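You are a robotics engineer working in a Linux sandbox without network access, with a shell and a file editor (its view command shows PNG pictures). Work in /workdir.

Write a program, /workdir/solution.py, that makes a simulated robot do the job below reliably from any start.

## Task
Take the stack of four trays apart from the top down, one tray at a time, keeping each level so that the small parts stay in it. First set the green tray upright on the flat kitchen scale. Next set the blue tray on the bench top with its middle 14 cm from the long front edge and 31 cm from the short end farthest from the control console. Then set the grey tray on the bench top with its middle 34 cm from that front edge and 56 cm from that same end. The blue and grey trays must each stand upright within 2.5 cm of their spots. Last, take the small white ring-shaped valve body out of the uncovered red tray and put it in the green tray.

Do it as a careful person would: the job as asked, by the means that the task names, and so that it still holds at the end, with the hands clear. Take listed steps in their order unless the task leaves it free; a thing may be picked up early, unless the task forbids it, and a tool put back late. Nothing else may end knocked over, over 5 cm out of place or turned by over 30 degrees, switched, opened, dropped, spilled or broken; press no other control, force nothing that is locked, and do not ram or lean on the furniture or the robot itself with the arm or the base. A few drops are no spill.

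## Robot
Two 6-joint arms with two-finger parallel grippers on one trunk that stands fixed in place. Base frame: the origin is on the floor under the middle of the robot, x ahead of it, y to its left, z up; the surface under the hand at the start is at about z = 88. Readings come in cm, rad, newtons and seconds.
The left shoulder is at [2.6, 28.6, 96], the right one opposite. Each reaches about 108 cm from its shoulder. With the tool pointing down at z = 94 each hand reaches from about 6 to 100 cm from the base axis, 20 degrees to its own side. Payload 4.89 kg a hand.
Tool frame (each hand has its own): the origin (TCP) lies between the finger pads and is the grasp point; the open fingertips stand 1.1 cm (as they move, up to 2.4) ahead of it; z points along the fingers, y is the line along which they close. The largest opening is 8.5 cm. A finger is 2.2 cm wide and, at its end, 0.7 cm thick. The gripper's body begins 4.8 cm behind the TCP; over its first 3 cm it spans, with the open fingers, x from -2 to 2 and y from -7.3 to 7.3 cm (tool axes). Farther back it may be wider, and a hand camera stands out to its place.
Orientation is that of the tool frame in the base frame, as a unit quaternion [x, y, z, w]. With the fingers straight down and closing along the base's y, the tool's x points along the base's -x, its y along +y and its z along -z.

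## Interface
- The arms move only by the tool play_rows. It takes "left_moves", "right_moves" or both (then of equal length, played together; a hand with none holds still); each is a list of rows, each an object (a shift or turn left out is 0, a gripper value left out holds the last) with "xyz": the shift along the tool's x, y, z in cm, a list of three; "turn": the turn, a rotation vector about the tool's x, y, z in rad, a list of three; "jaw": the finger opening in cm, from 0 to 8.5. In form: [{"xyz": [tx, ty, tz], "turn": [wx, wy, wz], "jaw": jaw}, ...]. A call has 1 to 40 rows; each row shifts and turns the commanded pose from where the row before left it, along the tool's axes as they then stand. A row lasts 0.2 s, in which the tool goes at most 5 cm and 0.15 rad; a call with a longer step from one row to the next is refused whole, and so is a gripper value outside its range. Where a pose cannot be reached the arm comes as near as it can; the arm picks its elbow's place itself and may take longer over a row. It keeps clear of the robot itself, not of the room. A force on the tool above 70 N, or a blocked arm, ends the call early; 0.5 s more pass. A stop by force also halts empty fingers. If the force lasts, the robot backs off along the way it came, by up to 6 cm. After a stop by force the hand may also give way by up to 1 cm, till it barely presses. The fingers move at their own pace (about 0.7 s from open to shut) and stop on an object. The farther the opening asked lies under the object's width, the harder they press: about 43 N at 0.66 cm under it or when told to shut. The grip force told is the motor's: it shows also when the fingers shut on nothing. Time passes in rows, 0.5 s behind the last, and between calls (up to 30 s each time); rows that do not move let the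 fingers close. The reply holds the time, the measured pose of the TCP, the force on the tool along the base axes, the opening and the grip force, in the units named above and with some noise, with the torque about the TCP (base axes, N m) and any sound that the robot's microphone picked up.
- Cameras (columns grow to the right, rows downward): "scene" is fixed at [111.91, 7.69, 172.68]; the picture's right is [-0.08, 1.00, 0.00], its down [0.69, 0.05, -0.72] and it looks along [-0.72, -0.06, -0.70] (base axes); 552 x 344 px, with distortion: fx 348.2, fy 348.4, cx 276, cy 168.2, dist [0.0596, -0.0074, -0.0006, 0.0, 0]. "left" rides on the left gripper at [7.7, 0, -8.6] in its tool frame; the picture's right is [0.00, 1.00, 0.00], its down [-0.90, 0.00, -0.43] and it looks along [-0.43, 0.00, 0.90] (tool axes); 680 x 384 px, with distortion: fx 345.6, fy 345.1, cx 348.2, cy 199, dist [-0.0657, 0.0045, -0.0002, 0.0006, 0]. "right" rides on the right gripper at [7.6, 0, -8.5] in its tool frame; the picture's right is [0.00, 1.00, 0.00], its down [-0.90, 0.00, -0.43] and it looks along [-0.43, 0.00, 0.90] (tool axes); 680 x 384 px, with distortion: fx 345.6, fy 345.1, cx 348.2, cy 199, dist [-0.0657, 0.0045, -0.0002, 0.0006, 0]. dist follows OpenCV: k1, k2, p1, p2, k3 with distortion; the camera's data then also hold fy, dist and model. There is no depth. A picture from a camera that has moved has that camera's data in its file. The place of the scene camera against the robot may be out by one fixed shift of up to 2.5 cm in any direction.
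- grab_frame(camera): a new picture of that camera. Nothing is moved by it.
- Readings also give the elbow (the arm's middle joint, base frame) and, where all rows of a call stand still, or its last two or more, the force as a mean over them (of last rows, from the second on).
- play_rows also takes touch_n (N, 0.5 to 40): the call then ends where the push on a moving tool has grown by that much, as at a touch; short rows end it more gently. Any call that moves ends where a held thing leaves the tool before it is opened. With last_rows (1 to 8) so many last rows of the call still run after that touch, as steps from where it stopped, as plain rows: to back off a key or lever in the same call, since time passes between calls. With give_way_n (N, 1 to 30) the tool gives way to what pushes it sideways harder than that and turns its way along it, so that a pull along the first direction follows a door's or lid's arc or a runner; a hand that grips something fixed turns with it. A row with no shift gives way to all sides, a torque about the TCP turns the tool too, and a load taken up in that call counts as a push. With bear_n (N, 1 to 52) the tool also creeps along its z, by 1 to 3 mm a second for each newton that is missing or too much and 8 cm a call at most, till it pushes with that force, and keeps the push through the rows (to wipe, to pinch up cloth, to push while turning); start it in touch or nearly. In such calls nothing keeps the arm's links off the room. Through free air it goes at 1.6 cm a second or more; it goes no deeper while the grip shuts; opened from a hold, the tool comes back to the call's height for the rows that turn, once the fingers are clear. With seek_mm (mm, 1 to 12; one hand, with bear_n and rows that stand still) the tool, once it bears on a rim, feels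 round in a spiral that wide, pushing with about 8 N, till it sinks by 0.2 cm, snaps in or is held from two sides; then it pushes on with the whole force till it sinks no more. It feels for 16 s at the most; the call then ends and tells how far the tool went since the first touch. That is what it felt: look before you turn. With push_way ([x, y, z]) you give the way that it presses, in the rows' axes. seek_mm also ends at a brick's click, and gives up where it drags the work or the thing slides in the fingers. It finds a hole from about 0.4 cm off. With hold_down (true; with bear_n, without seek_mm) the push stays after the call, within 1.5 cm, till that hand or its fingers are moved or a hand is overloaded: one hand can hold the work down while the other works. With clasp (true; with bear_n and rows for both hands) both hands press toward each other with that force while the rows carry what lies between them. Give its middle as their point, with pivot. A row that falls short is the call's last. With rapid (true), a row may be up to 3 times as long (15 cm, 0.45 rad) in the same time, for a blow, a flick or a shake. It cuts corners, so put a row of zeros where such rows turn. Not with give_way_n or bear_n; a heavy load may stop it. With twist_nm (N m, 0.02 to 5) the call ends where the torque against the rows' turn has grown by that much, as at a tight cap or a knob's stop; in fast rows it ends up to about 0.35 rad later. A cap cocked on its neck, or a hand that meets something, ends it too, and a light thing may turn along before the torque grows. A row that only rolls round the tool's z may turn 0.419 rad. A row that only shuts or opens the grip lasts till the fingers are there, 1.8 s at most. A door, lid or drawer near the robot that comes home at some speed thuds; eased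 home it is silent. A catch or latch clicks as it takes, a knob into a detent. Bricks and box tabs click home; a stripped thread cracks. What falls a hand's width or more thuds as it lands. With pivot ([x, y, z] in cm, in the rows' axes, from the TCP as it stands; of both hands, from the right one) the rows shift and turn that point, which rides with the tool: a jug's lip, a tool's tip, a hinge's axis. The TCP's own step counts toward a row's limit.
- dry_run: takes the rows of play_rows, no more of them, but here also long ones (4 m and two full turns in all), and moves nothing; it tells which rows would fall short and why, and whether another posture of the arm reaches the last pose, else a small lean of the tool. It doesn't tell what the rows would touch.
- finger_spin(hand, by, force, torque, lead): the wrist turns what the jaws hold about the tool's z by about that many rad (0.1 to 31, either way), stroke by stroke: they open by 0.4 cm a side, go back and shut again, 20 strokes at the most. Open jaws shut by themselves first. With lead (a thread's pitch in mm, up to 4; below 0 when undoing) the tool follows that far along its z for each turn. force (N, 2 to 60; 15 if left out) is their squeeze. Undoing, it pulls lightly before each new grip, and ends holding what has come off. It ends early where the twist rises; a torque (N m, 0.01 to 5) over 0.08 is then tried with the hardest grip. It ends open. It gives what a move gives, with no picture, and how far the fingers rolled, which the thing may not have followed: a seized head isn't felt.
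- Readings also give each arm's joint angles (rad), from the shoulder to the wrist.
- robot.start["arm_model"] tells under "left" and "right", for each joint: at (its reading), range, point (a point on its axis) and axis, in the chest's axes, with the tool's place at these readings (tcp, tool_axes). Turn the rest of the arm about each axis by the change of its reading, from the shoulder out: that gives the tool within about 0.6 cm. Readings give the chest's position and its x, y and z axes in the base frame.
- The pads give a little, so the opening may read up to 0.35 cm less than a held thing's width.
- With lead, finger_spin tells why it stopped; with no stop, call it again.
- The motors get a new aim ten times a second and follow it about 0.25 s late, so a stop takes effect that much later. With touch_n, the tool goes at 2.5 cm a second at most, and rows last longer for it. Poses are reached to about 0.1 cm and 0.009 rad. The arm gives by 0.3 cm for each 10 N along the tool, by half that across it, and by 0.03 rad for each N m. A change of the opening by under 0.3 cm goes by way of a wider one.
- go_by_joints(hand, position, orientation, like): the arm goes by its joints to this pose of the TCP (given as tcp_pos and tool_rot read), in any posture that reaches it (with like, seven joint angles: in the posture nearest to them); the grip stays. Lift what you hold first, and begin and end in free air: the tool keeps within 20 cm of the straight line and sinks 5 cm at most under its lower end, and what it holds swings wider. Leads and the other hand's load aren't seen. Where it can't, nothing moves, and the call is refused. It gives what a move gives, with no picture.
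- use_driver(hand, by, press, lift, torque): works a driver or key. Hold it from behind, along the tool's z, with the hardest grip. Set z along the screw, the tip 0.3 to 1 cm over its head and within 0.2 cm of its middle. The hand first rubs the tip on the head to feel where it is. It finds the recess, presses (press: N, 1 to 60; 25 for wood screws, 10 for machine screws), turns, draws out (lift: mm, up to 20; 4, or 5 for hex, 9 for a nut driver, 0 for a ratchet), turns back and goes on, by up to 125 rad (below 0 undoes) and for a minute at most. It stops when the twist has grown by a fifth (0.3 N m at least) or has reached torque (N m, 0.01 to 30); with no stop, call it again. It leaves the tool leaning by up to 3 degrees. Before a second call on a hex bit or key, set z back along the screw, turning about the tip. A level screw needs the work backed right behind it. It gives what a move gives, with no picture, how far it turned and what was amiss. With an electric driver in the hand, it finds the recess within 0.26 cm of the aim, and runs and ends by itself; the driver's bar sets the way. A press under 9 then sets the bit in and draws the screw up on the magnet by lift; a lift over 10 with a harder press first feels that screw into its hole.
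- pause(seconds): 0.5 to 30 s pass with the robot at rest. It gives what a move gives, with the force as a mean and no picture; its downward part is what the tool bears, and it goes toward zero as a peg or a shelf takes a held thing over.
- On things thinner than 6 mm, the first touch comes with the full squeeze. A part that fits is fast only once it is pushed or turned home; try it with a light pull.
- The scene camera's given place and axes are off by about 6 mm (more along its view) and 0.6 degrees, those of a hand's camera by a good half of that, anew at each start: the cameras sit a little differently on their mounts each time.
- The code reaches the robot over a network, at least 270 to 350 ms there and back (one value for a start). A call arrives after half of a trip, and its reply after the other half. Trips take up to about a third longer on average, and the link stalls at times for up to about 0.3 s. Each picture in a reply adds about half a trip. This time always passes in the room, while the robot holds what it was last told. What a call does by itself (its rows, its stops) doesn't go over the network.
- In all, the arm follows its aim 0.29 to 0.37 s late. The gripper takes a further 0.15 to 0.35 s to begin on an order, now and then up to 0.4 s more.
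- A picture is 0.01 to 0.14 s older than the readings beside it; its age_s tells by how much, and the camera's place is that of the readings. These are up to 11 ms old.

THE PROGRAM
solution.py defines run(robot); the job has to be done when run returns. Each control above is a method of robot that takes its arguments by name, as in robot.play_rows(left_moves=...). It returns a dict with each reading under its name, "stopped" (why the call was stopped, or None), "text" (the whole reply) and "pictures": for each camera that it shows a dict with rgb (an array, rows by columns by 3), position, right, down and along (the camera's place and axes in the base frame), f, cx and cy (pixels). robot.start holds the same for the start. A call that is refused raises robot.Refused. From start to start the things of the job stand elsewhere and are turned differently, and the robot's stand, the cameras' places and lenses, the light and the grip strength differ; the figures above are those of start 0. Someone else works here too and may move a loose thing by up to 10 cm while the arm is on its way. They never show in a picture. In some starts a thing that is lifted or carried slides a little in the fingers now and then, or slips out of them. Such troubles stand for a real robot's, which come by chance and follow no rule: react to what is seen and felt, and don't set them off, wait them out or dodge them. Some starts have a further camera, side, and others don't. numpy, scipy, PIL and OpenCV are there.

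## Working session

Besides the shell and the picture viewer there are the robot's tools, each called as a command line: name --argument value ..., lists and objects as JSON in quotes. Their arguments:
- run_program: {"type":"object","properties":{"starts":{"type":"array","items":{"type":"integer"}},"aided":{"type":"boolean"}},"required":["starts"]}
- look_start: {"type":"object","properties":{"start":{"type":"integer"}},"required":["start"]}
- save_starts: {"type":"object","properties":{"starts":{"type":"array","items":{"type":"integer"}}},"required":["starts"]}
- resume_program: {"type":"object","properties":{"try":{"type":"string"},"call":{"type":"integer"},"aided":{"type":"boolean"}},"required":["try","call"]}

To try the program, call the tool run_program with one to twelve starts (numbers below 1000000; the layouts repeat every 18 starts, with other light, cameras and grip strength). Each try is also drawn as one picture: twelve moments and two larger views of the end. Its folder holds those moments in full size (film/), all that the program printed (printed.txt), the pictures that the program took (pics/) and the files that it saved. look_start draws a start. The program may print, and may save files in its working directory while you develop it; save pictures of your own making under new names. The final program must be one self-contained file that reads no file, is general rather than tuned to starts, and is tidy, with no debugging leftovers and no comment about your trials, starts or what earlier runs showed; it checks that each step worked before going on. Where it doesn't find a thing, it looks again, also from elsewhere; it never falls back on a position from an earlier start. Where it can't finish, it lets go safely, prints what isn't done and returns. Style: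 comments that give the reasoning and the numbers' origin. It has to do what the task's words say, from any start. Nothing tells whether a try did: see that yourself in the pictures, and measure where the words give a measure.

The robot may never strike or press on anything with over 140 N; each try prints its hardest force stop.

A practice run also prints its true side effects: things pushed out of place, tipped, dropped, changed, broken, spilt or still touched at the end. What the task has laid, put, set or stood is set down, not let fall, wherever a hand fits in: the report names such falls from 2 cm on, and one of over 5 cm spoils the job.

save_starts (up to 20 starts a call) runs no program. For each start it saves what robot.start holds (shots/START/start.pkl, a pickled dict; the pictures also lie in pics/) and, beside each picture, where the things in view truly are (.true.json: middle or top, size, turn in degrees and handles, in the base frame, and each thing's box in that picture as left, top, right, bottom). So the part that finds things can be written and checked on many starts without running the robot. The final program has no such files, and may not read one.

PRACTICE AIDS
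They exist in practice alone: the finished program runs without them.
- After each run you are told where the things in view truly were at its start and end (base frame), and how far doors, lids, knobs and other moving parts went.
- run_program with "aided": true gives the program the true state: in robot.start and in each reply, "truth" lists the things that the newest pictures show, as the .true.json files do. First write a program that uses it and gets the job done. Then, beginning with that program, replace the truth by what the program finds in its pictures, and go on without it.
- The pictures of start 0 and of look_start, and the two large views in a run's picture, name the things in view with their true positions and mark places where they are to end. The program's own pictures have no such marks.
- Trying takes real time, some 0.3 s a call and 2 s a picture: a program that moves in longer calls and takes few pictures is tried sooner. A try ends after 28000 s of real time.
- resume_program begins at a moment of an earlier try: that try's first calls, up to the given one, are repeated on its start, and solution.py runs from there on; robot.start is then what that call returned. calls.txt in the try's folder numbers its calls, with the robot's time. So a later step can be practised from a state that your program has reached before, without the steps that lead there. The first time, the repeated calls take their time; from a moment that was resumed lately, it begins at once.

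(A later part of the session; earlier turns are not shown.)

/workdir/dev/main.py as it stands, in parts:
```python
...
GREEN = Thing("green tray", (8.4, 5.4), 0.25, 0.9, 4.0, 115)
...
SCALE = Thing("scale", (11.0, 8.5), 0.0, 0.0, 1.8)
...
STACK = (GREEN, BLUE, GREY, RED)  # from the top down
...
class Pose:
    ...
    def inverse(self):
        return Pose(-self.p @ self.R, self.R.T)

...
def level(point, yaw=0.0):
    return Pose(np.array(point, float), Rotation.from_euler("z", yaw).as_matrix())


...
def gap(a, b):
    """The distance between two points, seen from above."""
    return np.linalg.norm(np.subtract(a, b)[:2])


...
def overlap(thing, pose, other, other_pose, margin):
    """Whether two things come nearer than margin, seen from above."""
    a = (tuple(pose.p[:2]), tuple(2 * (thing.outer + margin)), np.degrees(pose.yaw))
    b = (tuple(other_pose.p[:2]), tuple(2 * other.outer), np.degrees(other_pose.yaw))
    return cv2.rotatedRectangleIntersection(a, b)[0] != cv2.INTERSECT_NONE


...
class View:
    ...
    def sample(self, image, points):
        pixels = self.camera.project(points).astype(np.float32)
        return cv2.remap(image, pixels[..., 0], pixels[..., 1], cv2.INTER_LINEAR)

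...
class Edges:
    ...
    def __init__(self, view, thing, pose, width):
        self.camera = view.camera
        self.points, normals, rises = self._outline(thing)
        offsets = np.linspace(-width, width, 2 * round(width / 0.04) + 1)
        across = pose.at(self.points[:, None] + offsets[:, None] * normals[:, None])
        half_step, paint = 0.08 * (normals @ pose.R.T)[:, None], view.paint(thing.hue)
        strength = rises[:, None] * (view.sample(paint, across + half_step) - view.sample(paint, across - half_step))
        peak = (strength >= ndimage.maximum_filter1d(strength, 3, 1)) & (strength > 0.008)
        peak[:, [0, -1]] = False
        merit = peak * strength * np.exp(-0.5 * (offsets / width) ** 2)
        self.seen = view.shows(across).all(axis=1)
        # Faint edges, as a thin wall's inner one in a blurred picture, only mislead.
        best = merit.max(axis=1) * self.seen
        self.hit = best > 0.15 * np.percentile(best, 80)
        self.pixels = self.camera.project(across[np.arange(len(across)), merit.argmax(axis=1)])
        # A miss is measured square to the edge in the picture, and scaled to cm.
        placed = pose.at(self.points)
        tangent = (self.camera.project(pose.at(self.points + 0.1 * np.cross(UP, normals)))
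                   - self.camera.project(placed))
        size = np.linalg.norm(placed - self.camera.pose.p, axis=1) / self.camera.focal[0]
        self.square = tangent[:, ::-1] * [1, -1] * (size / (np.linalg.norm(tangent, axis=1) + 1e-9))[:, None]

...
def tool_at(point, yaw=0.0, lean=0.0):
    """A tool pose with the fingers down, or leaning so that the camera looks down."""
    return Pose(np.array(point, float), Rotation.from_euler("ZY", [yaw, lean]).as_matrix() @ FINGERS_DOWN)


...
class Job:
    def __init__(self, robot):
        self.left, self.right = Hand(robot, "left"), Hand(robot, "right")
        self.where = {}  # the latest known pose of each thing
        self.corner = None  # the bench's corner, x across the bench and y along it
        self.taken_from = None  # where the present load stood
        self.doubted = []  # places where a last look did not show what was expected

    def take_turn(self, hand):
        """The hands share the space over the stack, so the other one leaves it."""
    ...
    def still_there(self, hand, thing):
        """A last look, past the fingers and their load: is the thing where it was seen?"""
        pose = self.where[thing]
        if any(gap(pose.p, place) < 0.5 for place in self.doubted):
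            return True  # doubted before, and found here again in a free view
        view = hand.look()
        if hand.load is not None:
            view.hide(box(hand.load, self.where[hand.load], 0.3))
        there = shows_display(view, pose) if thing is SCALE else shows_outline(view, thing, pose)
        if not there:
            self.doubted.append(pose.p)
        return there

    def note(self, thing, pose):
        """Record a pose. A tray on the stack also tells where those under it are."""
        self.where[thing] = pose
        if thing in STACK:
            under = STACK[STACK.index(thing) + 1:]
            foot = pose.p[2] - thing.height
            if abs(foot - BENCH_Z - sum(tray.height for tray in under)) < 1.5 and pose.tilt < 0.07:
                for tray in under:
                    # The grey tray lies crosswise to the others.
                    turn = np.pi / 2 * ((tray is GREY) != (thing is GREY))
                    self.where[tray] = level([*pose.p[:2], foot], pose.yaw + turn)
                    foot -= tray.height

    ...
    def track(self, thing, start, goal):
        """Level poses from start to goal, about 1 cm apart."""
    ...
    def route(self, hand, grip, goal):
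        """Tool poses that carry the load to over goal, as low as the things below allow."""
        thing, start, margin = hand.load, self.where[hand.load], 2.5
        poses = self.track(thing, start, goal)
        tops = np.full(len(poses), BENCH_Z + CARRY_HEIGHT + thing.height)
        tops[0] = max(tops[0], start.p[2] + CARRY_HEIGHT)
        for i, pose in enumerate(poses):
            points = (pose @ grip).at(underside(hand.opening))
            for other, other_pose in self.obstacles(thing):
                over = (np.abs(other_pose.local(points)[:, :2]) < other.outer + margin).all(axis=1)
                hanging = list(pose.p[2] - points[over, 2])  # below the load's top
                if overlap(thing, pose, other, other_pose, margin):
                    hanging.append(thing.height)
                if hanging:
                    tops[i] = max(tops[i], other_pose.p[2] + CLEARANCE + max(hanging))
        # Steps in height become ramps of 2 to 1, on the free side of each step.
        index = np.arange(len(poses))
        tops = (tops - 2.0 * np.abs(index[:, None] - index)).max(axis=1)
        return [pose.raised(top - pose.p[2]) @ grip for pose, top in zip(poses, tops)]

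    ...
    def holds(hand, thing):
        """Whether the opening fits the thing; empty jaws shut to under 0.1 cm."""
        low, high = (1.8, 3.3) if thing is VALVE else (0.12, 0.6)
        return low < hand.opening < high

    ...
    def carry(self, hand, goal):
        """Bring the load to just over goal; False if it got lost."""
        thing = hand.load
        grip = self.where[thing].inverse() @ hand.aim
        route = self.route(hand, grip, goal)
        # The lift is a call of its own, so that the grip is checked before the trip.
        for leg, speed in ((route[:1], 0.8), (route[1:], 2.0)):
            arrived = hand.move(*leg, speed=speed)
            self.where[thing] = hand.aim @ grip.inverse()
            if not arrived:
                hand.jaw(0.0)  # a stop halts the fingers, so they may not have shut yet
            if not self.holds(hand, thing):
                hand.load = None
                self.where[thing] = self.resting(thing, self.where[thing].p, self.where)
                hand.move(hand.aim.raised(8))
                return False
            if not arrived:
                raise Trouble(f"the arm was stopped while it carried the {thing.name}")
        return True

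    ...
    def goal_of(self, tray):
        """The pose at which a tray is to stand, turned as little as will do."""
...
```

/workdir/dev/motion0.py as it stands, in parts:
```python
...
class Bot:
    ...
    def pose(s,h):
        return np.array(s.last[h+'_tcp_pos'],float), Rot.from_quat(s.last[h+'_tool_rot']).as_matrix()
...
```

View /tmp/m.png

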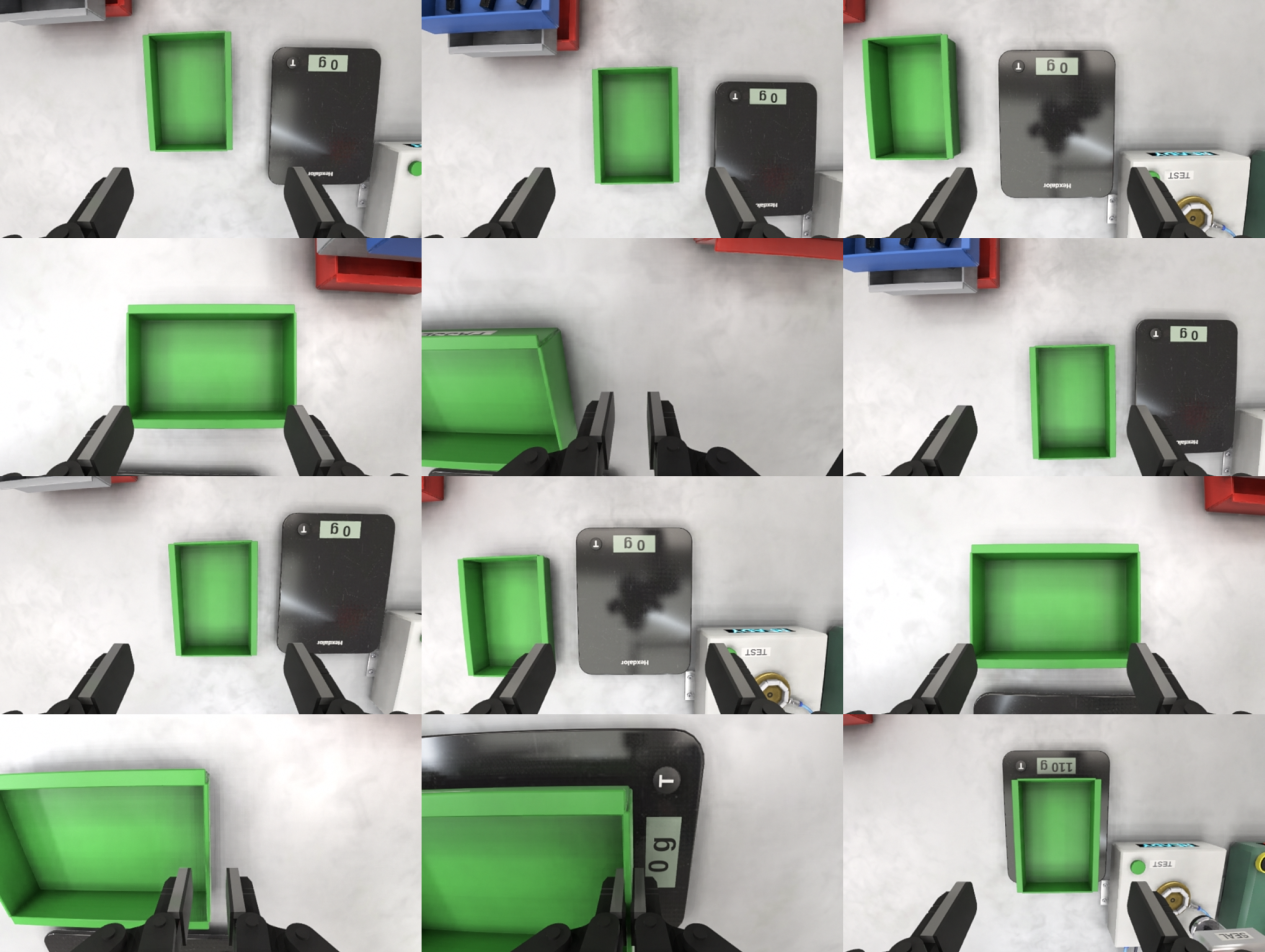

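```bash
cd /workdir && cp dev/main.py dev/main_v3.py && python3 - <<'E'
s=open('dev/main.py').read()
def rep(a,b):
    global s
    assert s.count(a)==1,a
    s=s.replace(a,b)
rep('''        strength = rises[:, None] * (view.sample(paint, across + half_step) - view.sample(paint, across - half_step))
''','''        change = view.sample(paint, across + half_step) - view.sample(paint, across - half_step)
        strength = rises[:, None] * change
''')
rep('''        self.doubted = []  # places where a last look did not show what was expected
''','''        self.doubted = []  # places where a last look did not show what was expected
        self.former = []  # (tray, pose) where a covered tray stood before its cover was moved
''')
rep('''        if not there:
            self.doubted.append(pose.p)
''','''        if not there:
            print(f"The {thing.name} does not show where it was; looking for it again.")
            self.doubted.append(pose.p)
''')
rep('''                for tray in under:
                    # The grey tray lies crosswise to the others.
''','''                for tray in under:
                    if tray in self.where and gap(self.where[tray].p, pose.p) > 2:
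                        self.former.append((tray, self.where[tray]))  # it may not have gone along
                    # The grey tray lies crosswise to the others.
''')
rep('''        poses = self.track(thing, start, goal)
''','''        poses = self.track(thing, start, goal)
        obstacles = self.obstacles(thing) + [(tray, pose) for tray, pose in self.former if tray is not thing]
''')
rep('''            for other, other_pose in self.obstacles(thing):
                over =''','''            for other, other_pose in obstacles:
                over =''')
rep('''            if not self.holds(hand, thing):
                hand.load = None
''','''            if not self.holds(hand, thing):
                print(f"The {thing.name} has left the fingers; looking for it again.")
                hand.load = None
''')
open('dev/main.py','w').write(s)
E
python3 - <<'E'
import sys; sys.path.insert(0,'/workdir/dev')
from main import *
import ast
src=open('/workdir/dev/main.py').read(); t=ast.parse(src)
import re
names=[n.name for n in ast.walk(t) if isinstance(n,(ast.FunctionDef,ast.ClassDef))]+[x.id for n in t.body if isinstance(n,ast.Assign) for tt in n.targets for x in ast.walk(tt) if isinstance(x,ast.Name)]
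print('used once only:',[n for n in names if len(re.findall(r'\b'+n+r'\b',src))<2])
# route check with the top tray shifted 8 cm away from the scale
j=Job.__new__(Job); j.where={}; j.former=[]
j.note(GREEN,level([47,0,105.5])); true=dict(j.where); j.note(GREEN,level([47,-8,105.5])); j.where[SCALE]=level([70,39,89.8])
class H: load=GREEN; opening=0.3
grip=tool_at([-8.5,0,-0.6],np.pi/2)
for former in (j.former,[]):
    j.former=former
    r=[p@grip.inverse() for p in j.route(H,grip,j.goal_of(GREEN))]
    print(len(former),'least clearance over the true stack',min(p.p[2]-4-true[o].p[2] for p in r for o in STACK[1:] if overlap(GREEN,p,o,true[o],0)))
E
cp dev/main.py solution.py; grep -n -i -E "trial|start [0-9]|earlier run|debug|TODO" solution.py
```

```text
used once only: ['__matmul__']
3 least clearance over the true stack 2.5
0 least clearance over the true stack 0.5
328:            trial = pose.nudged(step)
330:            return np.r_[edges.misses(trial), 0.03 * (trial.p - rough.p), 0.5 * trial.R[:2, 2]]
```

run_program --starts '[198,199,200,201,202,203,204,205,206,207,210,212]'

```text
start 198: the program ran to its end; ended at 379 s after 149 calls; force stops 0; side effects: none; picture: runs/017_start198/film.png
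truly, at the start (base frame, cm): passed tray middle [41.5, -5.0, 103.5], turned 0.0 degrees; kitchen scale pan top [66.3, 34.0, 89.8], turned -90.0 degrees; housing tray middle [41.5, -5.0, 99.2], turned 0.0 degrees; bench top top [55.0, 30.0, 88.0], turned -90.0 degrees; sample tray middle [41.5, -5.0, 94.7], turned -90.0 degrees; connector housing middle [38.5, -0.2, 98.1], turned -2.0 degrees; connector housing middle [44.3, -0.2, 98.1], turned -27.0 degrees; connector housing middle [38.5, -10.2, 98.1], turned -9.0 degrees; connector housing middle [44.3, -10.2, 98.1], turned 3.0 degrees; valve body middle [45.5, -2.0, 94.0], turned -56.0 degrees; valve body middle [45.5, -8.0, 94.0], turned -39.0 degrees; scrap tray middle [41.5, -5.0, 90.2], turned 0.0 degrees
truly, at the end (base frame, cm): passed tray middle [66.8, 34.0, 91.8], turned 0.0 degrees; kitchen scale pan top [66.3, 34.0, 89.8], turned -90.0 degrees; housing tray middle [47.6, -34.9, 90.2], turned 0.0 degrees; bench top top [55.0, 30.0, 88.0], turned -90.0 degrees; sample tray middle [67.2, -9.6, 90.2], turned -89.0 degrees; valve body middle [67.0, 33.8, 91.2], turned -90.0 degrees; connector housing middle [44.5, -40.1, 89.1], turned -9.0 degrees; connector housing middle [44.3, -35.2, 89.1], turned 7.0 degrees; connector housing middle [50.3, -40.2, 89.1], turned 3.0 degrees; connector housing middle [44.6, -30.1, 89.1], turned -2.0 degrees; connector housing middle [50.3, -35.2, 89.1], turned -15.0 degrees; connector housing middle [50.4, -30.1, 89.1], turned -27.0 degrees; kitchen scale tare button middle [55.9, 28.5, 89.9], slid to -0.0 (shut 0.0, open 0.2)
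truly, parts that move: kitchen scale tare button slides from 0 (shut) to 2 (open) mm: -0 at the start, -0 to -0 on the way, -0 at the end; sealing screw turns from 0 (shut) to 1980 (open) degrees: 0 at the start, 0 to 0 on the way, 0 at the end; seal test button slides from 0 (shut) to 4 (open) mm: -0 at the start, -0 to -0 on the way, -0 at the end; right press button slides from 0 (shut) to 4 (open) mm: -0 at the start, -0 to -0 on the way, -0 at the end; pressure plate slides from 0 (shut) to 52 (open) mm: 0 at the start, 0 to 0 on the way, 0 at the end
The green tray has left the fingers; looking for it again.
The green tray has left the fingers; looking for it again.
Done: the three trays stand in their places and the valve body is in the green tray.

start 199: the program ran to its end; ended at 309 s after 119 calls; force stops 0; side effects: none; picture: runs/017_start199/film.png
truly, at the start (base frame, cm): passed tray middle [43.8, -5.0, 103.5], turned 0.0 degrees; kitchen scale pan top [68.6, 34.0, 89.8], turned -90.0 degrees; housing tray middle [43.8, -5.0, 99.2], turned 0.0 degrees; bench top top [60.0, 30.0, 88.0], turned -90.0 degrees; sample tray middle [43.8, -5.0, 94.7], turned -90.0 degrees; connector housing middle [40.8, -0.2, 98.1], turned -2.0 degrees; connector housing middle [46.6, -0.2, 98.1], turned -27.0 degrees; connector housing middle [40.8, -10.2, 98.1], turned -9.0 degrees; valve body middle [47.8, -2.0, 94.0], turned -56.0 degrees; connector housing middle [46.6, -10.2, 98.1], turned 3.0 degrees; valve body middle [47.8, -8.0, 94.0], turned -39.0 degrees; scrap tray middle [43.8, -5.0, 90.2], turned 0.0 degrees; kitchen scale tare button middle [58.2, 28.5, 89.9], slid to -0.0 (shut 0.0, open 0.2)
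truly, at the end (base frame, cm): passed tray middle [69.1, 34.0, 91.8], turned 0.0 degrees; kitchen scale pan top [68.6, 34.0, 89.8], turned -90.0 degrees; housing tray middle [52.2, -35.0, 90.2], turned 0.0 degrees; sample tray middle [72.3, -10.0, 90.2], turned -90.0 degrees; valve body middle [69.0, 33.9, 91.2], turned -90.0 degrees; connector housing middle [49.1, -40.2, 89.1], turned -9.0 degrees; connector housing middle [49.3, -35.3, 89.1], turned 7.0 degrees; connector housing middle [49.2, -30.2, 89.1], turned -2.0 degrees; connector housing middle [54.9, -40.2, 89.1], turned 3.0 degrees; connector housing middle [54.9, -35.2, 89.1], turned -15.0 degrees; connector housing middle [55.0, -30.2, 89.1], turned -27.0 degrees; kitchen scale tare button middle [58.2, 28.5, 89.9], slid to -0.0 (shut 0.0, open 0.2)
truly, parts that move: kitchen scale tare button slides from 0 (shut) to 2 (open) mm: -0 at the start, -0 to -0 on the way, -0 at the end; seal test button slides from 0 (shut) to 4 (open) mm: -0 at the start, -0 to -0 on the way, -0 at the end; sealing pad slides from 0 (shut) to 4 (open) mm: -0 at the start, -0 to -0 on the way, -0 at the end; pressure plate slides from 0 (shut) to 52 (open) mm: 0 at the start, 0 to 0 on the way, 0 at the end; right press button slides from 0 (shut) to 4 (open) mm: -0 at the start, -0 to -0 on the way, -0 at the end
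Done: the three trays stand in their places and the valve body is in the green tray.

start 200: the program ran to its end; ended at 307 s after 118 calls; force stops 0; side effects: none; picture: runs/017_start200/film.png
truly, at the start (base frame, cm): passed tray middle [52.0, -4.2, 103.5], turned 0.0 degrees; kitchen scale pan top [76.8, 34.8, 89.8], turned -90.0 degrees; housing tray middle [52.0, -4.2, 99.2], turned 0.0 degrees; bench top top [60.0, 35.0, 88.0], turned -90.0 degrees; sample tray middle [52.0, -4.2, 94.7], turned -90.0 degrees; connector housing middle [49.0, 0.6, 98.1], turned -2.0 degrees; connector housing middle [49.0, -9.4, 98.1], turned -9.0 degrees; connector housing middle [54.8, 0.6, 98.1], turned -27.0 degrees; connector housing middle [54.8, -9.4, 98.1], turned 3.0 degrees; valve body middle [47.5, -7.2, 94.0], turned -73.0 degrees; valve body middle [56.0, -1.2, 94.0], turned -56.0 degrees; valve body middle [56.0, -7.2, 94.0], turned -39.0 degrees; scrap tray middle [52.0, -4.2, 90.2], turned 0.0 degrees
truly, at the end (base frame, cm): passed tray middle [77.3, 34.9, 91.8], turned 0.0 degrees; kitchen scale pan top [76.8, 34.8, 89.8], turned -90.0 degrees; housing tray middle [52.0, -30.1, 90.2], turned 0.0 degrees; bench top top [60.0, 35.0, 88.0], turned -90.0 degrees; sample tray middle [72.3, -5.2, 90.2], turned -90.0 degrees; valve body middle [77.2, 35.0, 91.2], turned -90.0 degrees; connector housing middle [49.0, -35.3, 89.1], turned -10.0 degrees; connector housing middle [49.0, -30.3, 89.1], turned 7.0 degrees; connector housing middle [54.7, -35.3, 89.1], turned 3.0 degrees; connector housing middle [49.1, -25.3, 89.1], turned -2.0 degrees; connector housing middle [54.8, -30.3, 89.1], turned -16.0 degrees; connector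 housing middle [54.8, -25.3, 89.1], turned -28.0 degrees
truly, parts that move: kitchen scale tare button slides from 0 (shut) to 2 (open) mm: -0 at the start, -0 to -0 on the way, -0 at the end; sealing screw turns from 0 (shut) to 1980 (open) degrees: 0 at the start, 0 to 0 on the way, 0 at the end; seal test button slides from 0 (shut) to 4 (open) mm: -0 at the start, -0 to -0 on the way, -0 at the end; pressure plate slides from 0 (shut) to 52 (open) mm: 0 at the start, 0 to 0 on the way, 0 at the end; sealing pad slides from 0 (shut) to 4 (open) mm: -0 at the start, -0 to -0 on the way, -0 at the end
Done: the three trays stand in their places and the valve body is in the green tray.

start 201: the program ran to its end; ended at 323 s after 122 calls; force stops 0; side effects: none; picture: runs/017_start201/film.png
truly, at the start (base frame, cm): passed tray middle [52.0, 1.3, 103.5], turned 0.0 degrees; kitchen scale pan top [76.8, 40.3, 89.8], turned -90.0 degrees; housing tray middle [52.0, 1.3, 99.2], turned 0.0 degrees; bench top top [60.0, 40.0, 88.0], turned -90.0 degrees; sample tray middle [52.0, 1.3, 94.7], turned -90.0 degrees; valve body middle [52.0, 1.3, 89.4], turned -90.0 degrees; connector housing middle [49.0, 6.1, 98.1], turned -2.0 degrees; connector housing middle [49.0, -3.9, 98.1], turned -9.0 degrees; connector housing middle [54.8, -3.9, 98.1], turned 3.0 degrees; connector housing middle [54.8, 6.1, 98.1], turned -27.0 degrees; valve body middle [47.5, -1.7, 94.0], turned -73.0 degrees; valve body middle [56.0, -1.7, 94.0], turned -39.0 degrees; valve body middle [56.0, 4.3, 94.0], turned -56.0 degrees; scrap tray middle [52.0, 1.3, 90.2], turned 0.0 degrees
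truly, at the end (base frame, cm): passed tray middle [77.4, 40.2, 91.8], turned 0.0 degrees; kitchen scale pan top [76.8, 40.3, 89.8], turned -90.0 degrees; housing tray middle [52.2, -25.1, 90.2], turned 0.0 degrees; bench top top [60.0, 40.0, 88.0], turned -90.0 degrees; sample tray middle [72.1, 0.1, 90.2], turned -90.0 degrees; valve body middle [77.4, 40.1, 91.2], turned -90.0 degrees; connector housing middle [49.1, -30.3, 89.1], turned -9.0 degrees; connector housing middle [49.2, -25.4, 89.1], turned 7.0 degrees; connector housing middle [54.9, -30.4, 89.1], turned 3.0 degrees; connector housing middle [55.0, -25.4, 89.1], turned -15.0 degrees; connector housing middle [49.2, -20.3, 89.1], turned -2.0 degrees
truly, parts that move: kitchen scale tare button slides from 0 (shut) to 2 (open) mm: -0 at the start, -0 to -0 on the way, -0 at the end; sealing screw turns from 0 (shut) to 1980 (open) degrees: 0 at the start, 0 to 0 on the way, 0 at the end; seal test button slides from 0 (shut) to 4 (open) mm: -0 at the start, -0 to -0 on the way, -0 at the end; pressure plate slides from 0 (shut) to 52 (open) mm: 0 at the start, 0 to 0 on the way, 0 at the end; sealing pad slides from 0 (shut) to 4 (open) mm: -0 at the start, -0 to -0 on the way, -0 at the end
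The blue tray does not show where it was; looking for it again.
Done: the three trays stand in their places and the valve body is in the green tray.

start 202: the program ran to its end; ended at 319 s after 121 calls; force stops 0; side effects: none; picture: runs/017_start202/film.png
truly, at the start (base frame, cm): passed tray middle [47.0, 10.8, 103.5], turned 0.0 degrees; kitchen scale pan top [71.8, 49.8, 89.8], turned -90.0 degrees; housing tray middle [47.0, 10.8, 99.2], turned 0.0 degrees; bench top top [55.0, 40.0, 88.0], turned -90.0 degrees; sample tray middle [47.0, 10.8, 94.7], turned -90.0 degrees; connector housing middle [49.8, 15.6, 98.1], turned -27.0 degrees; connector housing middle [44.0, 15.6, 98.1], turned -2.0 degrees; connector housing middle [44.0, 5.6, 98.1], turned -9.0 degrees; valve body middle [51.0, 13.8, 94.0], turned -56.0 degrees; connector housing middle [49.8, 5.6, 98.1], turned 3.0 degrees; valve body middle [51.0, 7.8, 94.0], turned -39.0 degrees; scrap tray middle [47.0, 10.8, 90.2], turned 0.0 degrees; kitchen scale tare button middle [61.4, 44.3, 89.9], slid to -0.0 (shut 0.0, open 0.2)
truly, at the end (base frame, cm): passed tray middle [72.5, 49.6, 91.8], turned 0.0 degrees; kitchen scale pan top [71.8, 49.8, 89.8], turned -90.0 degrees; housing tray middle [47.4, -25.2, 90.2], turned 0.0 degrees; bench top top [55.0, 40.0, 88.0], turned -90.0 degrees; sample tray middle [67.0, 0.0, 90.2], turned -90.0 degrees; valve body middle [72.6, 49.8, 91.2], turned -90.0 degrees; connector housing middle [44.3, -30.4, 89.1], turned -9.0 degrees; connector housing middle [50.1, -30.4, 89.1], turned 3.0 degrees; connector housing middle [44.3, -25.4, 89.1], turned 8.0 degrees; connector housing middle [50.2, -25.4, 89.1], turned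 -15.0 degrees; kitchen scale tare button middle [61.4, 44.3, 89.9], slid to -0.0 (shut 0.0, open 0.2); connector housing middle [44.4, -20.4, 89.1], turned -2.0 degrees; connector housing middle [50.2, -20.4, 89.1], turned -27.0 degrees
truly, parts that move: kitchen scale tare button slides from 0 (shut) to 2 (open) mm: -0 at the start, -0 to -0 on the way, -0 at the end; sealing screw turns from 0 (shut) to 1980 (open) degrees: 0 at the start, 0 to 0 on the way, 0 at the end; seal test button slides from 0 (shut) to 4 (open) mm: -0 at the start, -0 to -0 on the way, -0 at the end; pressure plate slides from 0 (shut) to 52 (open) mm: 0 at the start, 0 to 0 on the way, 0 at the end; sealing pad slides from 0 (shut) to 4 (open) mm: -0 at the start, -0 to -0 on the way, -0 at the end; right press button slides from 0 (shut) to 4 (open) mm: -0 at the start, -0 to -0 on the way, -0 at the end
The blue tray does not show where it was; looking for it again.
Done: the three trays stand in their places and the valve body is in the green tray.

start 203: the program ran to its end; ended at 297 s after 117 calls; force stops 0; side effects: none; picture: runs/017_start203/film.png
truly, at the start (base frame, cm): passed tray middle [42.0, 10.7, 103.5], turned 0.0 degrees; kitchen scale pan top [66.8, 49.7, 89.8], turned -90.0 degrees; housing tray middle [42.0, 10.7, 99.2], turned 0.0 degrees; bench top top [50.0, 40.0, 88.0], turned -90.0 degrees; sample tray middle [42.0, 10.7, 94.7], turned -90.0 degrees; valve body middle [42.0, 10.7, 89.4], turned -90.0 degrees; connector housing middle [39.0, 5.5, 98.1], turned -9.0 degrees; connector housing middle [44.8, 5.5, 98.1], turned 3.0 degrees; connector housing middle [39.0, 10.5, 98.1], turned 8.0 degrees; connector housing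 middle [44.8, 15.5, 98.1], turned -27.0 degrees; connector housing middle [44.8, 10.5, 98.1], turned -15.0 degrees; connector housing middle [39.0, 15.5, 98.1], turned -2.0 degrees; valve body middle [46.0, 7.7, 94.0], turned -39.0 degrees; valve body middle [46.0, 13.7, 94.0], turned -56.0 degrees; kitchen scale tare button middle [56.4, 44.2, 89.9], slid to -0.0 (shut 0.0, open 0.2); scrap tray middle [42.0, 10.7, 90.2], turned 0.0 degrees
truly, at the end (base frame, cm): passed tray middle [67.3, 49.7, 91.8], turned 0.0 degrees; kitchen scale pan top [66.8, 49.7, 89.8], turned -90.0 degrees; housing tray middle [42.3, -24.9, 90.2], turned 0.0 degrees; bench top top [50.0, 40.0, 88.0], turned -90.0 degrees; sample tray middle [61.9, 0.3, 90.2], turned -89.0 degrees; valve body middle [67.2, 49.7, 91.2], turned -90.0 degrees; connector housing middle [39.3, -30.1, 89.1], turned -9.0 degrees; connector housing middle [45.1, -30.1, 89.1], turned 4.0 degrees; kitchen scale tare button middle [56.4, 44.2, 89.9], slid to -0.0 (shut 0.0, open 0.2); connector housing middle [39.0, -25.1, 89.1], turned 9.0 degrees; connector housing middle [45.1, -25.1, 89.1], turned -15.0 degrees; measuring jug middle [66.0, -47.0, 95.2], turned -130.0 degrees; connector housing middle [39.3, -20.1, 89.1], turned -1.0 degrees; connector housing middle [45.1, -20.1, 89.1], turned -27.0 degrees; nail brush middle [62.0, -32.0, 89.7], turned 5.0 degrees
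truly, parts that move: kitchen scale tare button slides from 0 (shut) to 2 (open) mm: -0 at the start, -0 to -0 on the way, -0 at the end; sealing screw turns from 0 (shut) to 1980 (open) degrees: 0 at the start, 0 to 0 on the way, 0 at the end; pressure plate slides from 0 (shut) to 52 (open) mm: 0 at the start, 0 to 0 on the way, 0 at the end; seal test button slides from 0 (shut) to 4 (open) mm: -0 at the start, -0 to -0 on the way, -0 at the end; sealing pad slides from 0 (shut) to 4 (open) mm: -0 at the start, -0 to -0 on the way, -0 at the end; right press button slides from 0 (shut) to 4 (open) mm: -0 at the start, -0 to -0 on the way, -0 at the end
Done: the three trays stand in their places and the valve body is in the green tray.

start 204: the program ran to its end; ended at 319 s after 121 calls; force stops 0; side effects: none; picture: runs/017_start204/film.png
truly, at the start (base frame, cm): passed tray middle [47.0, 5.9, 103.5], turned 0.0 degrees; kitchen scale pan top [71.8, 44.9, 89.8], turned -90.0 degrees; housing tray middle [47.0, 5.9, 99.2], turned 0.0 degrees; bench top top [55.0, 35.0, 88.0], turned -90.0 degrees; sample tray middle [47.0, 5.9, 94.7], turned -90.0 degrees; connector housing middle [44.0, 0.7, 98.1], turned -9.0 degrees; connector housing middle [49.8, 0.7, 98.1], turned 3.0 degrees; connector housing middle [44.0, 10.7, 98.1], turned -2.0 degrees; connector housing middle [49.8, 10.7, 98.1], turned -27.0 degrees; valve body middle [51.0, 2.9, 94.0], turned -39.0 degrees; valve body middle [51.0, 8.9, 94.0], turned -56.0 degrees; scrap tray middle [47.0, 5.9, 90.2], turned 0.0 degrees
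truly, at the end (base frame, cm): passed tray middle [72.5, 44.9, 91.8], turned 0.0 degrees; kitchen scale pan top [71.8, 44.9, 89.8], turned -90.0 degrees; housing tray middle [47.3, -30.0, 90.2], turned 0.0 degrees; bench top top [55.0, 35.0, 88.0], turned -90.0 degrees; sample tray middle [67.2, -5.2, 90.2], turned -90.0 degrees; valve body middle [72.6, 45.2, 91.2], turned -90.0 degrees; connector housing middle [44.3, -35.3, 89.1], turned -9.0 degrees; connector housing middle [44.3, -30.2, 89.1], turned 8.0 degrees; connector housing middle [50.1, -35.2, 89.1], turned 4.0 degrees; connector housing middle [50.1, -30.2, 89.1], turned -15.0 degrees; connector housing middle [44.2, -25.2, 89.1], turned -1.0 degrees; connector housing middle [50.1, -25.2, 89.1], turned -27.0 degrees; kitchen scale tare button middle [61.4, 39.4, 89.9], slid to -0.0 (shut 0.0, open 0.2)
truly, parts that move: kitchen scale tare button slides from 0 (shut) to 2 (open) mm: -0 at the start, -0 to -0 on the way, -0 at the end; sealing screw turns from 0 (shut) to 1980 (open) degrees: 0 at the start, 0 to 0 on the way, 0 at the end; seal test button slides from 0 (shut) to 4 (open) mm: -0 at the start, -0 to -0 on the way, -0 at the end; right press button slides from 0 (shut) to 4 (open) mm: -0 at the start, -0 to -0 on the way, -0 at the end; pressure plate slides from 0 (shut) to 52 (open) mm: 0 at the start, 0 to 0 on the way, 0 at the end; sealing pad slides from 0 (shut) to 4 (open) mm: -0 at the start, -0 to -0 on the way, -0 at the end
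The blue tray does not show where it was; looking for it again.
Done: the three trays stand in their places and the valve body is in the green tray.

start 205: the program ran to its end; ended at 304 s after 120 calls; force stops 0; side effects: none; picture: runs/017_start205/film.png
truly, at the start (base frame, cm): passed tray middle [42.0, -0.4, 103.5], turned 0.0 degrees; kitchen scale pan top [66.8, 38.6, 89.8], turned -90.0 degrees; housing tray middle [42.0, -0.4, 99.2], turned 0.0 degrees; bench top top [50.0, 40.0, 88.0], turned -90.0 degrees; sample tray middle [42.0, -0.4, 94.7], turned -90.0 degrees; connector housing middle [39.0, -5.6, 98.1], turned -9.0 degrees; connector housing middle [39.0, 4.4, 98.1], turned -2.0 degrees; connector housing middle [44.8, -5.6, 98.1], turned 3.0 degrees; connector housing middle [44.8, 4.4, 98.1], turned -27.0 degrees; valve body middle [46.0, -3.4, 94.0], turned -39.0 degrees; valve body middle [46.0, 2.6, 94.0], turned -56.0 degrees; scrap tray middle [42.0, -0.4, 90.2], turned 0.0 degrees
truly, at the end (base frame, cm): passed tray middle [67.4, 38.6, 91.8], turned 0.0 degrees; kitchen scale pan top [66.8, 38.6, 89.8], turned -90.0 degrees; housing tray middle [42.0, -25.3, 90.2], turned 1.0 degrees; bench top top [50.0, 40.0, 88.0], turned -90.0 degrees; sample tray middle [61.7, 0.2, 90.2], turned -89.0 degrees; valve body middle [67.4, 38.6, 91.2], turned -90.0 degrees; connector housing middle [39.0, -30.6, 89.1], turned -8.0 degrees; connector housing middle [44.9, -30.5, 89.1], turned 4.0 degrees; connector housing middle [39.0, -25.6, 89.1], turned 8.0 degrees; connector housing middle [44.8, -25.5, 89.1], turned -14.0 degrees; kitchen scale tare button middle [56.4, 33.1, 89.9], slid to -0.0 (shut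 0.0, open 0.2); measuring jug middle [66.0, -47.0, 95.2], turned -130.0 degrees; connector housing middle [38.9, -20.6, 89.1], turned -1.0 degrees; connector housing middle [44.8, -20.5, 89.1], turned -26.0 degrees; nail brush middle [62.0, -32.0, 89.7], turned 5.0 degrees
truly, parts that move: kitchen scale tare button slides from 0 (shut) to 2 (open) mm: -0 at the start, -0 to -0 on the way, -0 at the end; sealing screw turns from 0 (shut) to 1980 (open) degrees: 0 at the start, 0 to 0 on the way, 0 at the end; pressure plate slides from 0 (shut) to 52 (open) mm: 0 at the start, 0 to 0 on the way, 0 at the end; seal test button slides from 0 (shut) to 4 (open) mm: -0 at the start, -0 to -0 on the way, -0 at the end; sealing pad slides from 0 (shut) to 4 (open) mm: -0 at the start, -0 to -0 on the way, -0 at the end
Done: the three trays stand in their places and the valve body is in the green tray.

start 206: the program ran to its end; ended at 365 s after 139 calls; force stops 0; side effects: none; picture: runs/017_start206/film.png
truly, at the start (base frame, cm): passed tray middle [47.0, 3.4, 103.5], turned 0.0 degrees; kitchen scale pan top [71.8, 42.4, 89.8], turned -90.0 degrees; housing tray middle [47.0, 3.4, 99.2], turned 0.0 degrees; bench top top [55.0, 35.0, 88.0], turned -90.0 degrees; sample tray middle [47.0, 3.4, 94.7], turned -90.0 degrees; valve body middle [47.0, 3.4, 89.4], turned -90.0 degrees; connector housing middle [44.0, 8.2, 98.1], turned -2.0 degrees; connector housing middle [44.0, 3.2, 98.1], turned 8.0 degrees; connector housing middle [49.8, 8.2, 98.1], turned -27.0 degrees; connector housing middle [44.0, -1.8, 98.1], turned -9.0 degrees; connector housing middle [49.8, 3.2, 98.1], turned -15.0 degrees; connector housing middle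 [49.8, -1.8, 98.1], turned 3.0 degrees; valve body middle [51.0, 6.4, 94.0], turned -56.0 degrees; valve body middle [51.0, 0.4, 94.0], turned -39.0 degrees; scrap tray middle [47.0, 3.4, 90.2], turned 0.0 degrees
truly, at the end (base frame, cm): passed tray middle [72.3, 42.4, 91.8], turned 0.0 degrees; kitchen scale pan top [71.8, 42.4, 89.8], turned -90.0 degrees; housing tray middle [47.3, -30.2, 90.2], turned 0.0 degrees; bench top top [55.0, 35.0, 88.0], turned -90.0 degrees; sample tray middle [67.0, -4.8, 90.2], turned -90.0 degrees; valve body middle [72.2, 42.7, 91.2], turned -90.0 degrees; connector housing middle [44.2, -35.4, 89.1], turned -9.0 degrees; connector housing middle [44.1, -30.5, 89.1], turned 7.0 degrees; connector housing middle [50.0, -35.4, 89.1], turned 3.0 degrees; connector housing middle [50.0, -30.4, 89.1], turned -15.0 degrees; connector housing middle [44.3, -25.4, 89.1], turned -2.0 degrees; connector housing middle [50.0, -25.5, 89.1], turned -26.0 degrees; kitchen scale tare button middle [61.4, 36.9, 89.9], slid to -0.0 (shut 0.0, open 0.2)
truly, parts that move: kitchen scale tare button slides from 0 (shut) to 2 (open) mm: -0 at the start, -0 to -0 on the way, -0 at the end; sealing screw turns from 0 (shut) to 1980 (open) degrees: 0 at the start, 0 to 0 on the way, 0 at the end; pressure plate slides from 0 (shut) to 52 (open) mm: 0 at the start, 0 to 0 on the way, 0 at the end; seal test button slides from 0 (shut) to 4 (open) mm: -0 at the start, -0 to -0 on the way, -0 at the end; sealing pad slides from 0 (shut) to 4 (open) mm: -0 at the start, -0 to -0 on the way, -0 at the end; right press button slides from 0 (shut) to 4 (open) mm: -0 at the start, -0 to -0 on the way, -0 at the end; press ram slides from 0 (shut) to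 60 (open) mm: -0 at the start, -0 to -0 on the way, -0 at the end
The green tray has left the fingers; looking for it again.
The blue tray does not show where it was; looking for it again.
Done: the three trays stand in their places and the valve body is in the green tray.

start 207: the program ran to its end; ended at 304 s after 117 calls; force stops 0; side effects: none; picture: runs/017_start207/film.png
truly, at the start (base frame, cm): passed tray middle [46.7, 5.0, 103.5], turned 0.0 degrees; kitchen scale pan top [71.5, 44.0, 89.8], turned -90.0 degrees; housing tray middle [46.7, 5.0, 99.2], turned 0.0 degrees; bench top top [60.0, 40.0, 88.0], turned -90.0 degrees; sample tray middle [46.7, 5.0, 94.7], turned -90.0 degrees; connector housing middle [43.7, -0.2, 98.1], turned -9.0 degrees; connector housing middle [49.5, -0.2, 98.1], turned 3.0 degrees; connector housing middle [43.7, 9.8, 98.1], turned -2.0 degrees; connector housing middle [49.5, 9.8, 98.1], turned -27.0 degrees; valve body middle [50.7, 2.0, 94.0], turned -39.0 degrees; valve body middle [50.7, 8.0, 94.0], turned -56.0 degrees; scrap tray middle [46.7, 5.0, 90.2], turned 0.0 degrees
truly, at the end (base frame, cm): passed tray middle [72.1, 43.9, 91.8], turned 0.0 degrees; kitchen scale pan top [71.5, 44.0, 89.8], turned -90.0 degrees; housing tray middle [52.2, -25.2, 90.2], turned 1.0 degrees; bench top top [60.0, 40.0, 88.0], turned -90.0 degrees; sample tray middle [71.8, -0.1, 90.2], turned -89.0 degrees; valve body middle [72.2, 43.7, 91.2], turned -90.0 degrees; connector housing middle [49.2, -30.4, 89.1], turned -9.0 degrees; connector housing middle [49.2, -25.4, 89.1], turned 8.0 degrees; connector housing middle [55.0, -30.3, 89.1], turned 4.0 degrees; kitchen scale tare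 button middle [61.1, 38.5, 89.9], slid to -0.0 (shut 0.0, open 0.2); connector housing middle [55.0, -25.3, 89.1], turned -15.0 degrees; connector housing middle [49.2, -20.4, 89.1], turned -1.0 degrees
truly, parts that move: kitchen scale tare button slides from 0 (shut) to 2 (open) mm: -0 at the start, -0 to -0 on the way, -0 at the end; sealing screw turns from 0 (shut) to 1980 (open) degrees: 0 at the start, 0 to 0 on the way, 0 at the end; right press button slides from 0 (shut) to 4 (open) mm: -0 at the start, -0 to -0 on the way, -0 at the end; seal test button slides from 0 (shut) to 4 (open) mm: -0 at the start, -0 to -0 on the way, -0 at the end
Done: the three trays stand in their places and the valve body is in the green tray.

start 210: the program ran to its end; ended at 302 s after 117 calls; force stops 0; side effects: none; picture: runs/017_start210/film.png
truly, at the start (base frame, cm): passed tray middle [48.2, 5.0, 103.5], turned 0.0 degrees; kitchen scale pan top [73.0, 44.0, 89.8], turned -90.0 degrees; housing tray middle [48.2, 5.0, 99.2], turned 0.0 degrees; bench top top [60.0, 40.0, 88.0], turned -90.0 degrees; sample tray middle [48.2, 5.0, 94.7], turned -90.0 degrees; connector housing middle [45.2, -0.2, 98.1], turned -9.0 degrees; connector housing middle [51.0, -0.2, 98.1], turned 3.0 degrees; connector housing middle [45.2, 9.8, 98.1], turned -2.0 degrees; connector housing middle [51.0, 9.8, 98.1], turned -27.0 degrees; valve body middle [52.2, 2.0, 94.0], turned -39.0 degrees; valve body middle [52.2, 8.0, 94.0], turned -56.0 degrees; scrap tray middle [48.2, 5.0, 90.2], turned 0.0 degrees
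truly, at the end (base frame, cm): passed tray middle [73.7, 44.0, 91.8], turned 0.0 degrees; kitchen scale pan top [73.0, 44.0, 89.8], turned -90.0 degrees; housing tray middle [52.1, -25.1, 90.2], turned 0.0 degrees; bench top top [60.0, 40.0, 88.0], turned -90.0 degrees; sample tray middle [72.0, 0.0, 90.2], turned -90.0 degrees; valve body middle [73.7, 43.8, 91.2], turned -90.0 degrees; connector housing middle [49.0, -30.3, 89.1], turned -9.0 degrees; connector housing middle [49.0, -25.3, 89.1], turned 7.0 degrees; connector housing middle [54.8, -30.3, 89.1], turned 3.0 degrees; kitchen scale tare button middle [62.6, 38.5, 89.9], slid to -0.0 (shut 0.0, open 0.2); connector housing middle [54.9, -25.3, 89.1], turned -15.0 degrees; connector housing middle [49.1, -20.3, 89.1], turned -2.0 degrees
truly, parts that move: kitchen scale tare button slides from 0 (shut) to 2 (open) mm: -0 at the start, -0 to -0 on the way, -0 at the end; sealing screw turns from 0 (shut) to 1980 (open) degrees: 0 at the start, 0 to 0 on the way, 0 at the end; seal test button slides from 0 (shut) to 4 (open) mm: -0 at the start, -0 to -0 on the way, -0 at the end; right press button slides from 0 (shut) to 4 (open) mm: -0 at the start, -0 to -0 on the way, -0 at the end; sealing pad slides from 0 (shut) to 4 (open) mm: -0 at the start, -0 to -0 on the way, -0 at the end; pressure plate slides from 0 (shut) to 52 (open) mm: 0 at the start, 0 to 0 on the way, 0 at the end
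Done: the three trays stand in their places and the valve body is in the green tray.

start 212: the program ran to its end; ended at 313 s after 121 calls; force stops 0; side effects: none; picture: runs/017_start212/film.png
truly, at the start (base frame, cm): passed tray middle [47.0, 1.8, 103.5], turned 0.0 degrees; kitchen scale pan top [71.8, 40.8, 89.8], turned -90.0 degrees; housing tray middle [47.0, 1.8, 99.2], turned 0.0 degrees; bench top top [55.0, 30.0, 88.0], turned -90.0 degrees; sample tray middle [47.0, 1.8, 94.7], turned -90.0 degrees; connector housing middle [44.0, -3.4, 98.1], turned -9.0 degrees; connector housing middle [44.0, 6.6, 98.1], turned -2.0 degrees; connector housing middle [49.8, -3.4, 98.1], turned 3.0 degrees; connector housing middle [49.8, 6.6, 98.1], turned -27.0 degrees; valve body middle [51.0, -1.2, 94.0], turned -39.0 degrees; valve body middle [51.0, 4.8, 94.0], turned -56.0 degrees; scrap tray middle [47.0, 1.8, 90.2], turned 0.0 degrees
truly, at the end (base frame, cm): passed tray middle [72.4, 40.7, 91.8], turned 0.0 degrees; kitchen scale pan top [71.8, 40.8, 89.8], turned -90.0 degrees; housing tray middle [47.3, -35.1, 90.2], turned -1.0 degrees; bench top top [55.0, 30.0, 88.0], turned -90.0 degrees; sample tray middle [67.3, -10.4, 90.2], turned -90.0 degrees; valve body middle [72.4, 40.6, 91.2], turned -90.0 degrees; connector housing middle [44.2, -40.3, 89.1], turned -10.0 degrees; connector housing middle [44.3, -35.3, 89.1], turned 7.0 degrees; connector housing middle [50.1, -40.3, 89.1], turned 3.0 degrees; connector housing middle [44.5, -30.3, 89.1], turned -2.0 degrees; connector housing middle [50.2, -35.3, 89.1], turned -16.0 degrees; connector housing middle [50.2, -30.3, 89.1], turned -27.0 degrees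; kitchen scale tare button middle [61.4, 35.3, 89.9], slid to -0.0 (shut 0.0, open 0.2)
truly, parts that move: kitchen scale tare button slides from 0 (shut) to 2 (open) mm: -0 at the start, -0 to -0 on the way, -0 at the end; sealing screw turns from 0 (shut) to 1980 (open) degrees: 0 at the start, 0 to 0 on the way, 0 at the end; pressure plate slides from 0 (shut) to 52 (open) mm: 0 at the start, 0 to 0 on the way, 0 at the end; seal test button slides from 0 (shut) to 4 (open) mm: -0 at the start, -0 to -0 on the way, -0 at the end; right press button slides from 0 (shut) to 4 (open) mm: -0 at the start, -0 to -0 on the way, -0 at the end; press ram slides from 0 (shut) to 60 (open) mm: -0 at the start, -0 to -0 on the way, -0 at the end; sealing pad slides from 0 (shut) to 4 (open) mm: -0 at the start, -0 to -0 on the way, -0 at the end
The blue tray does not show where it was; looking for it again.
Done: the three trays stand in their places and the valve body is in the green tray.
```

```bash
cd /workdir && cp dev/main.py dev/main_v4.py && cat dev/main.py dev/wrap.py > solution.py
```

```text
(no output)
```

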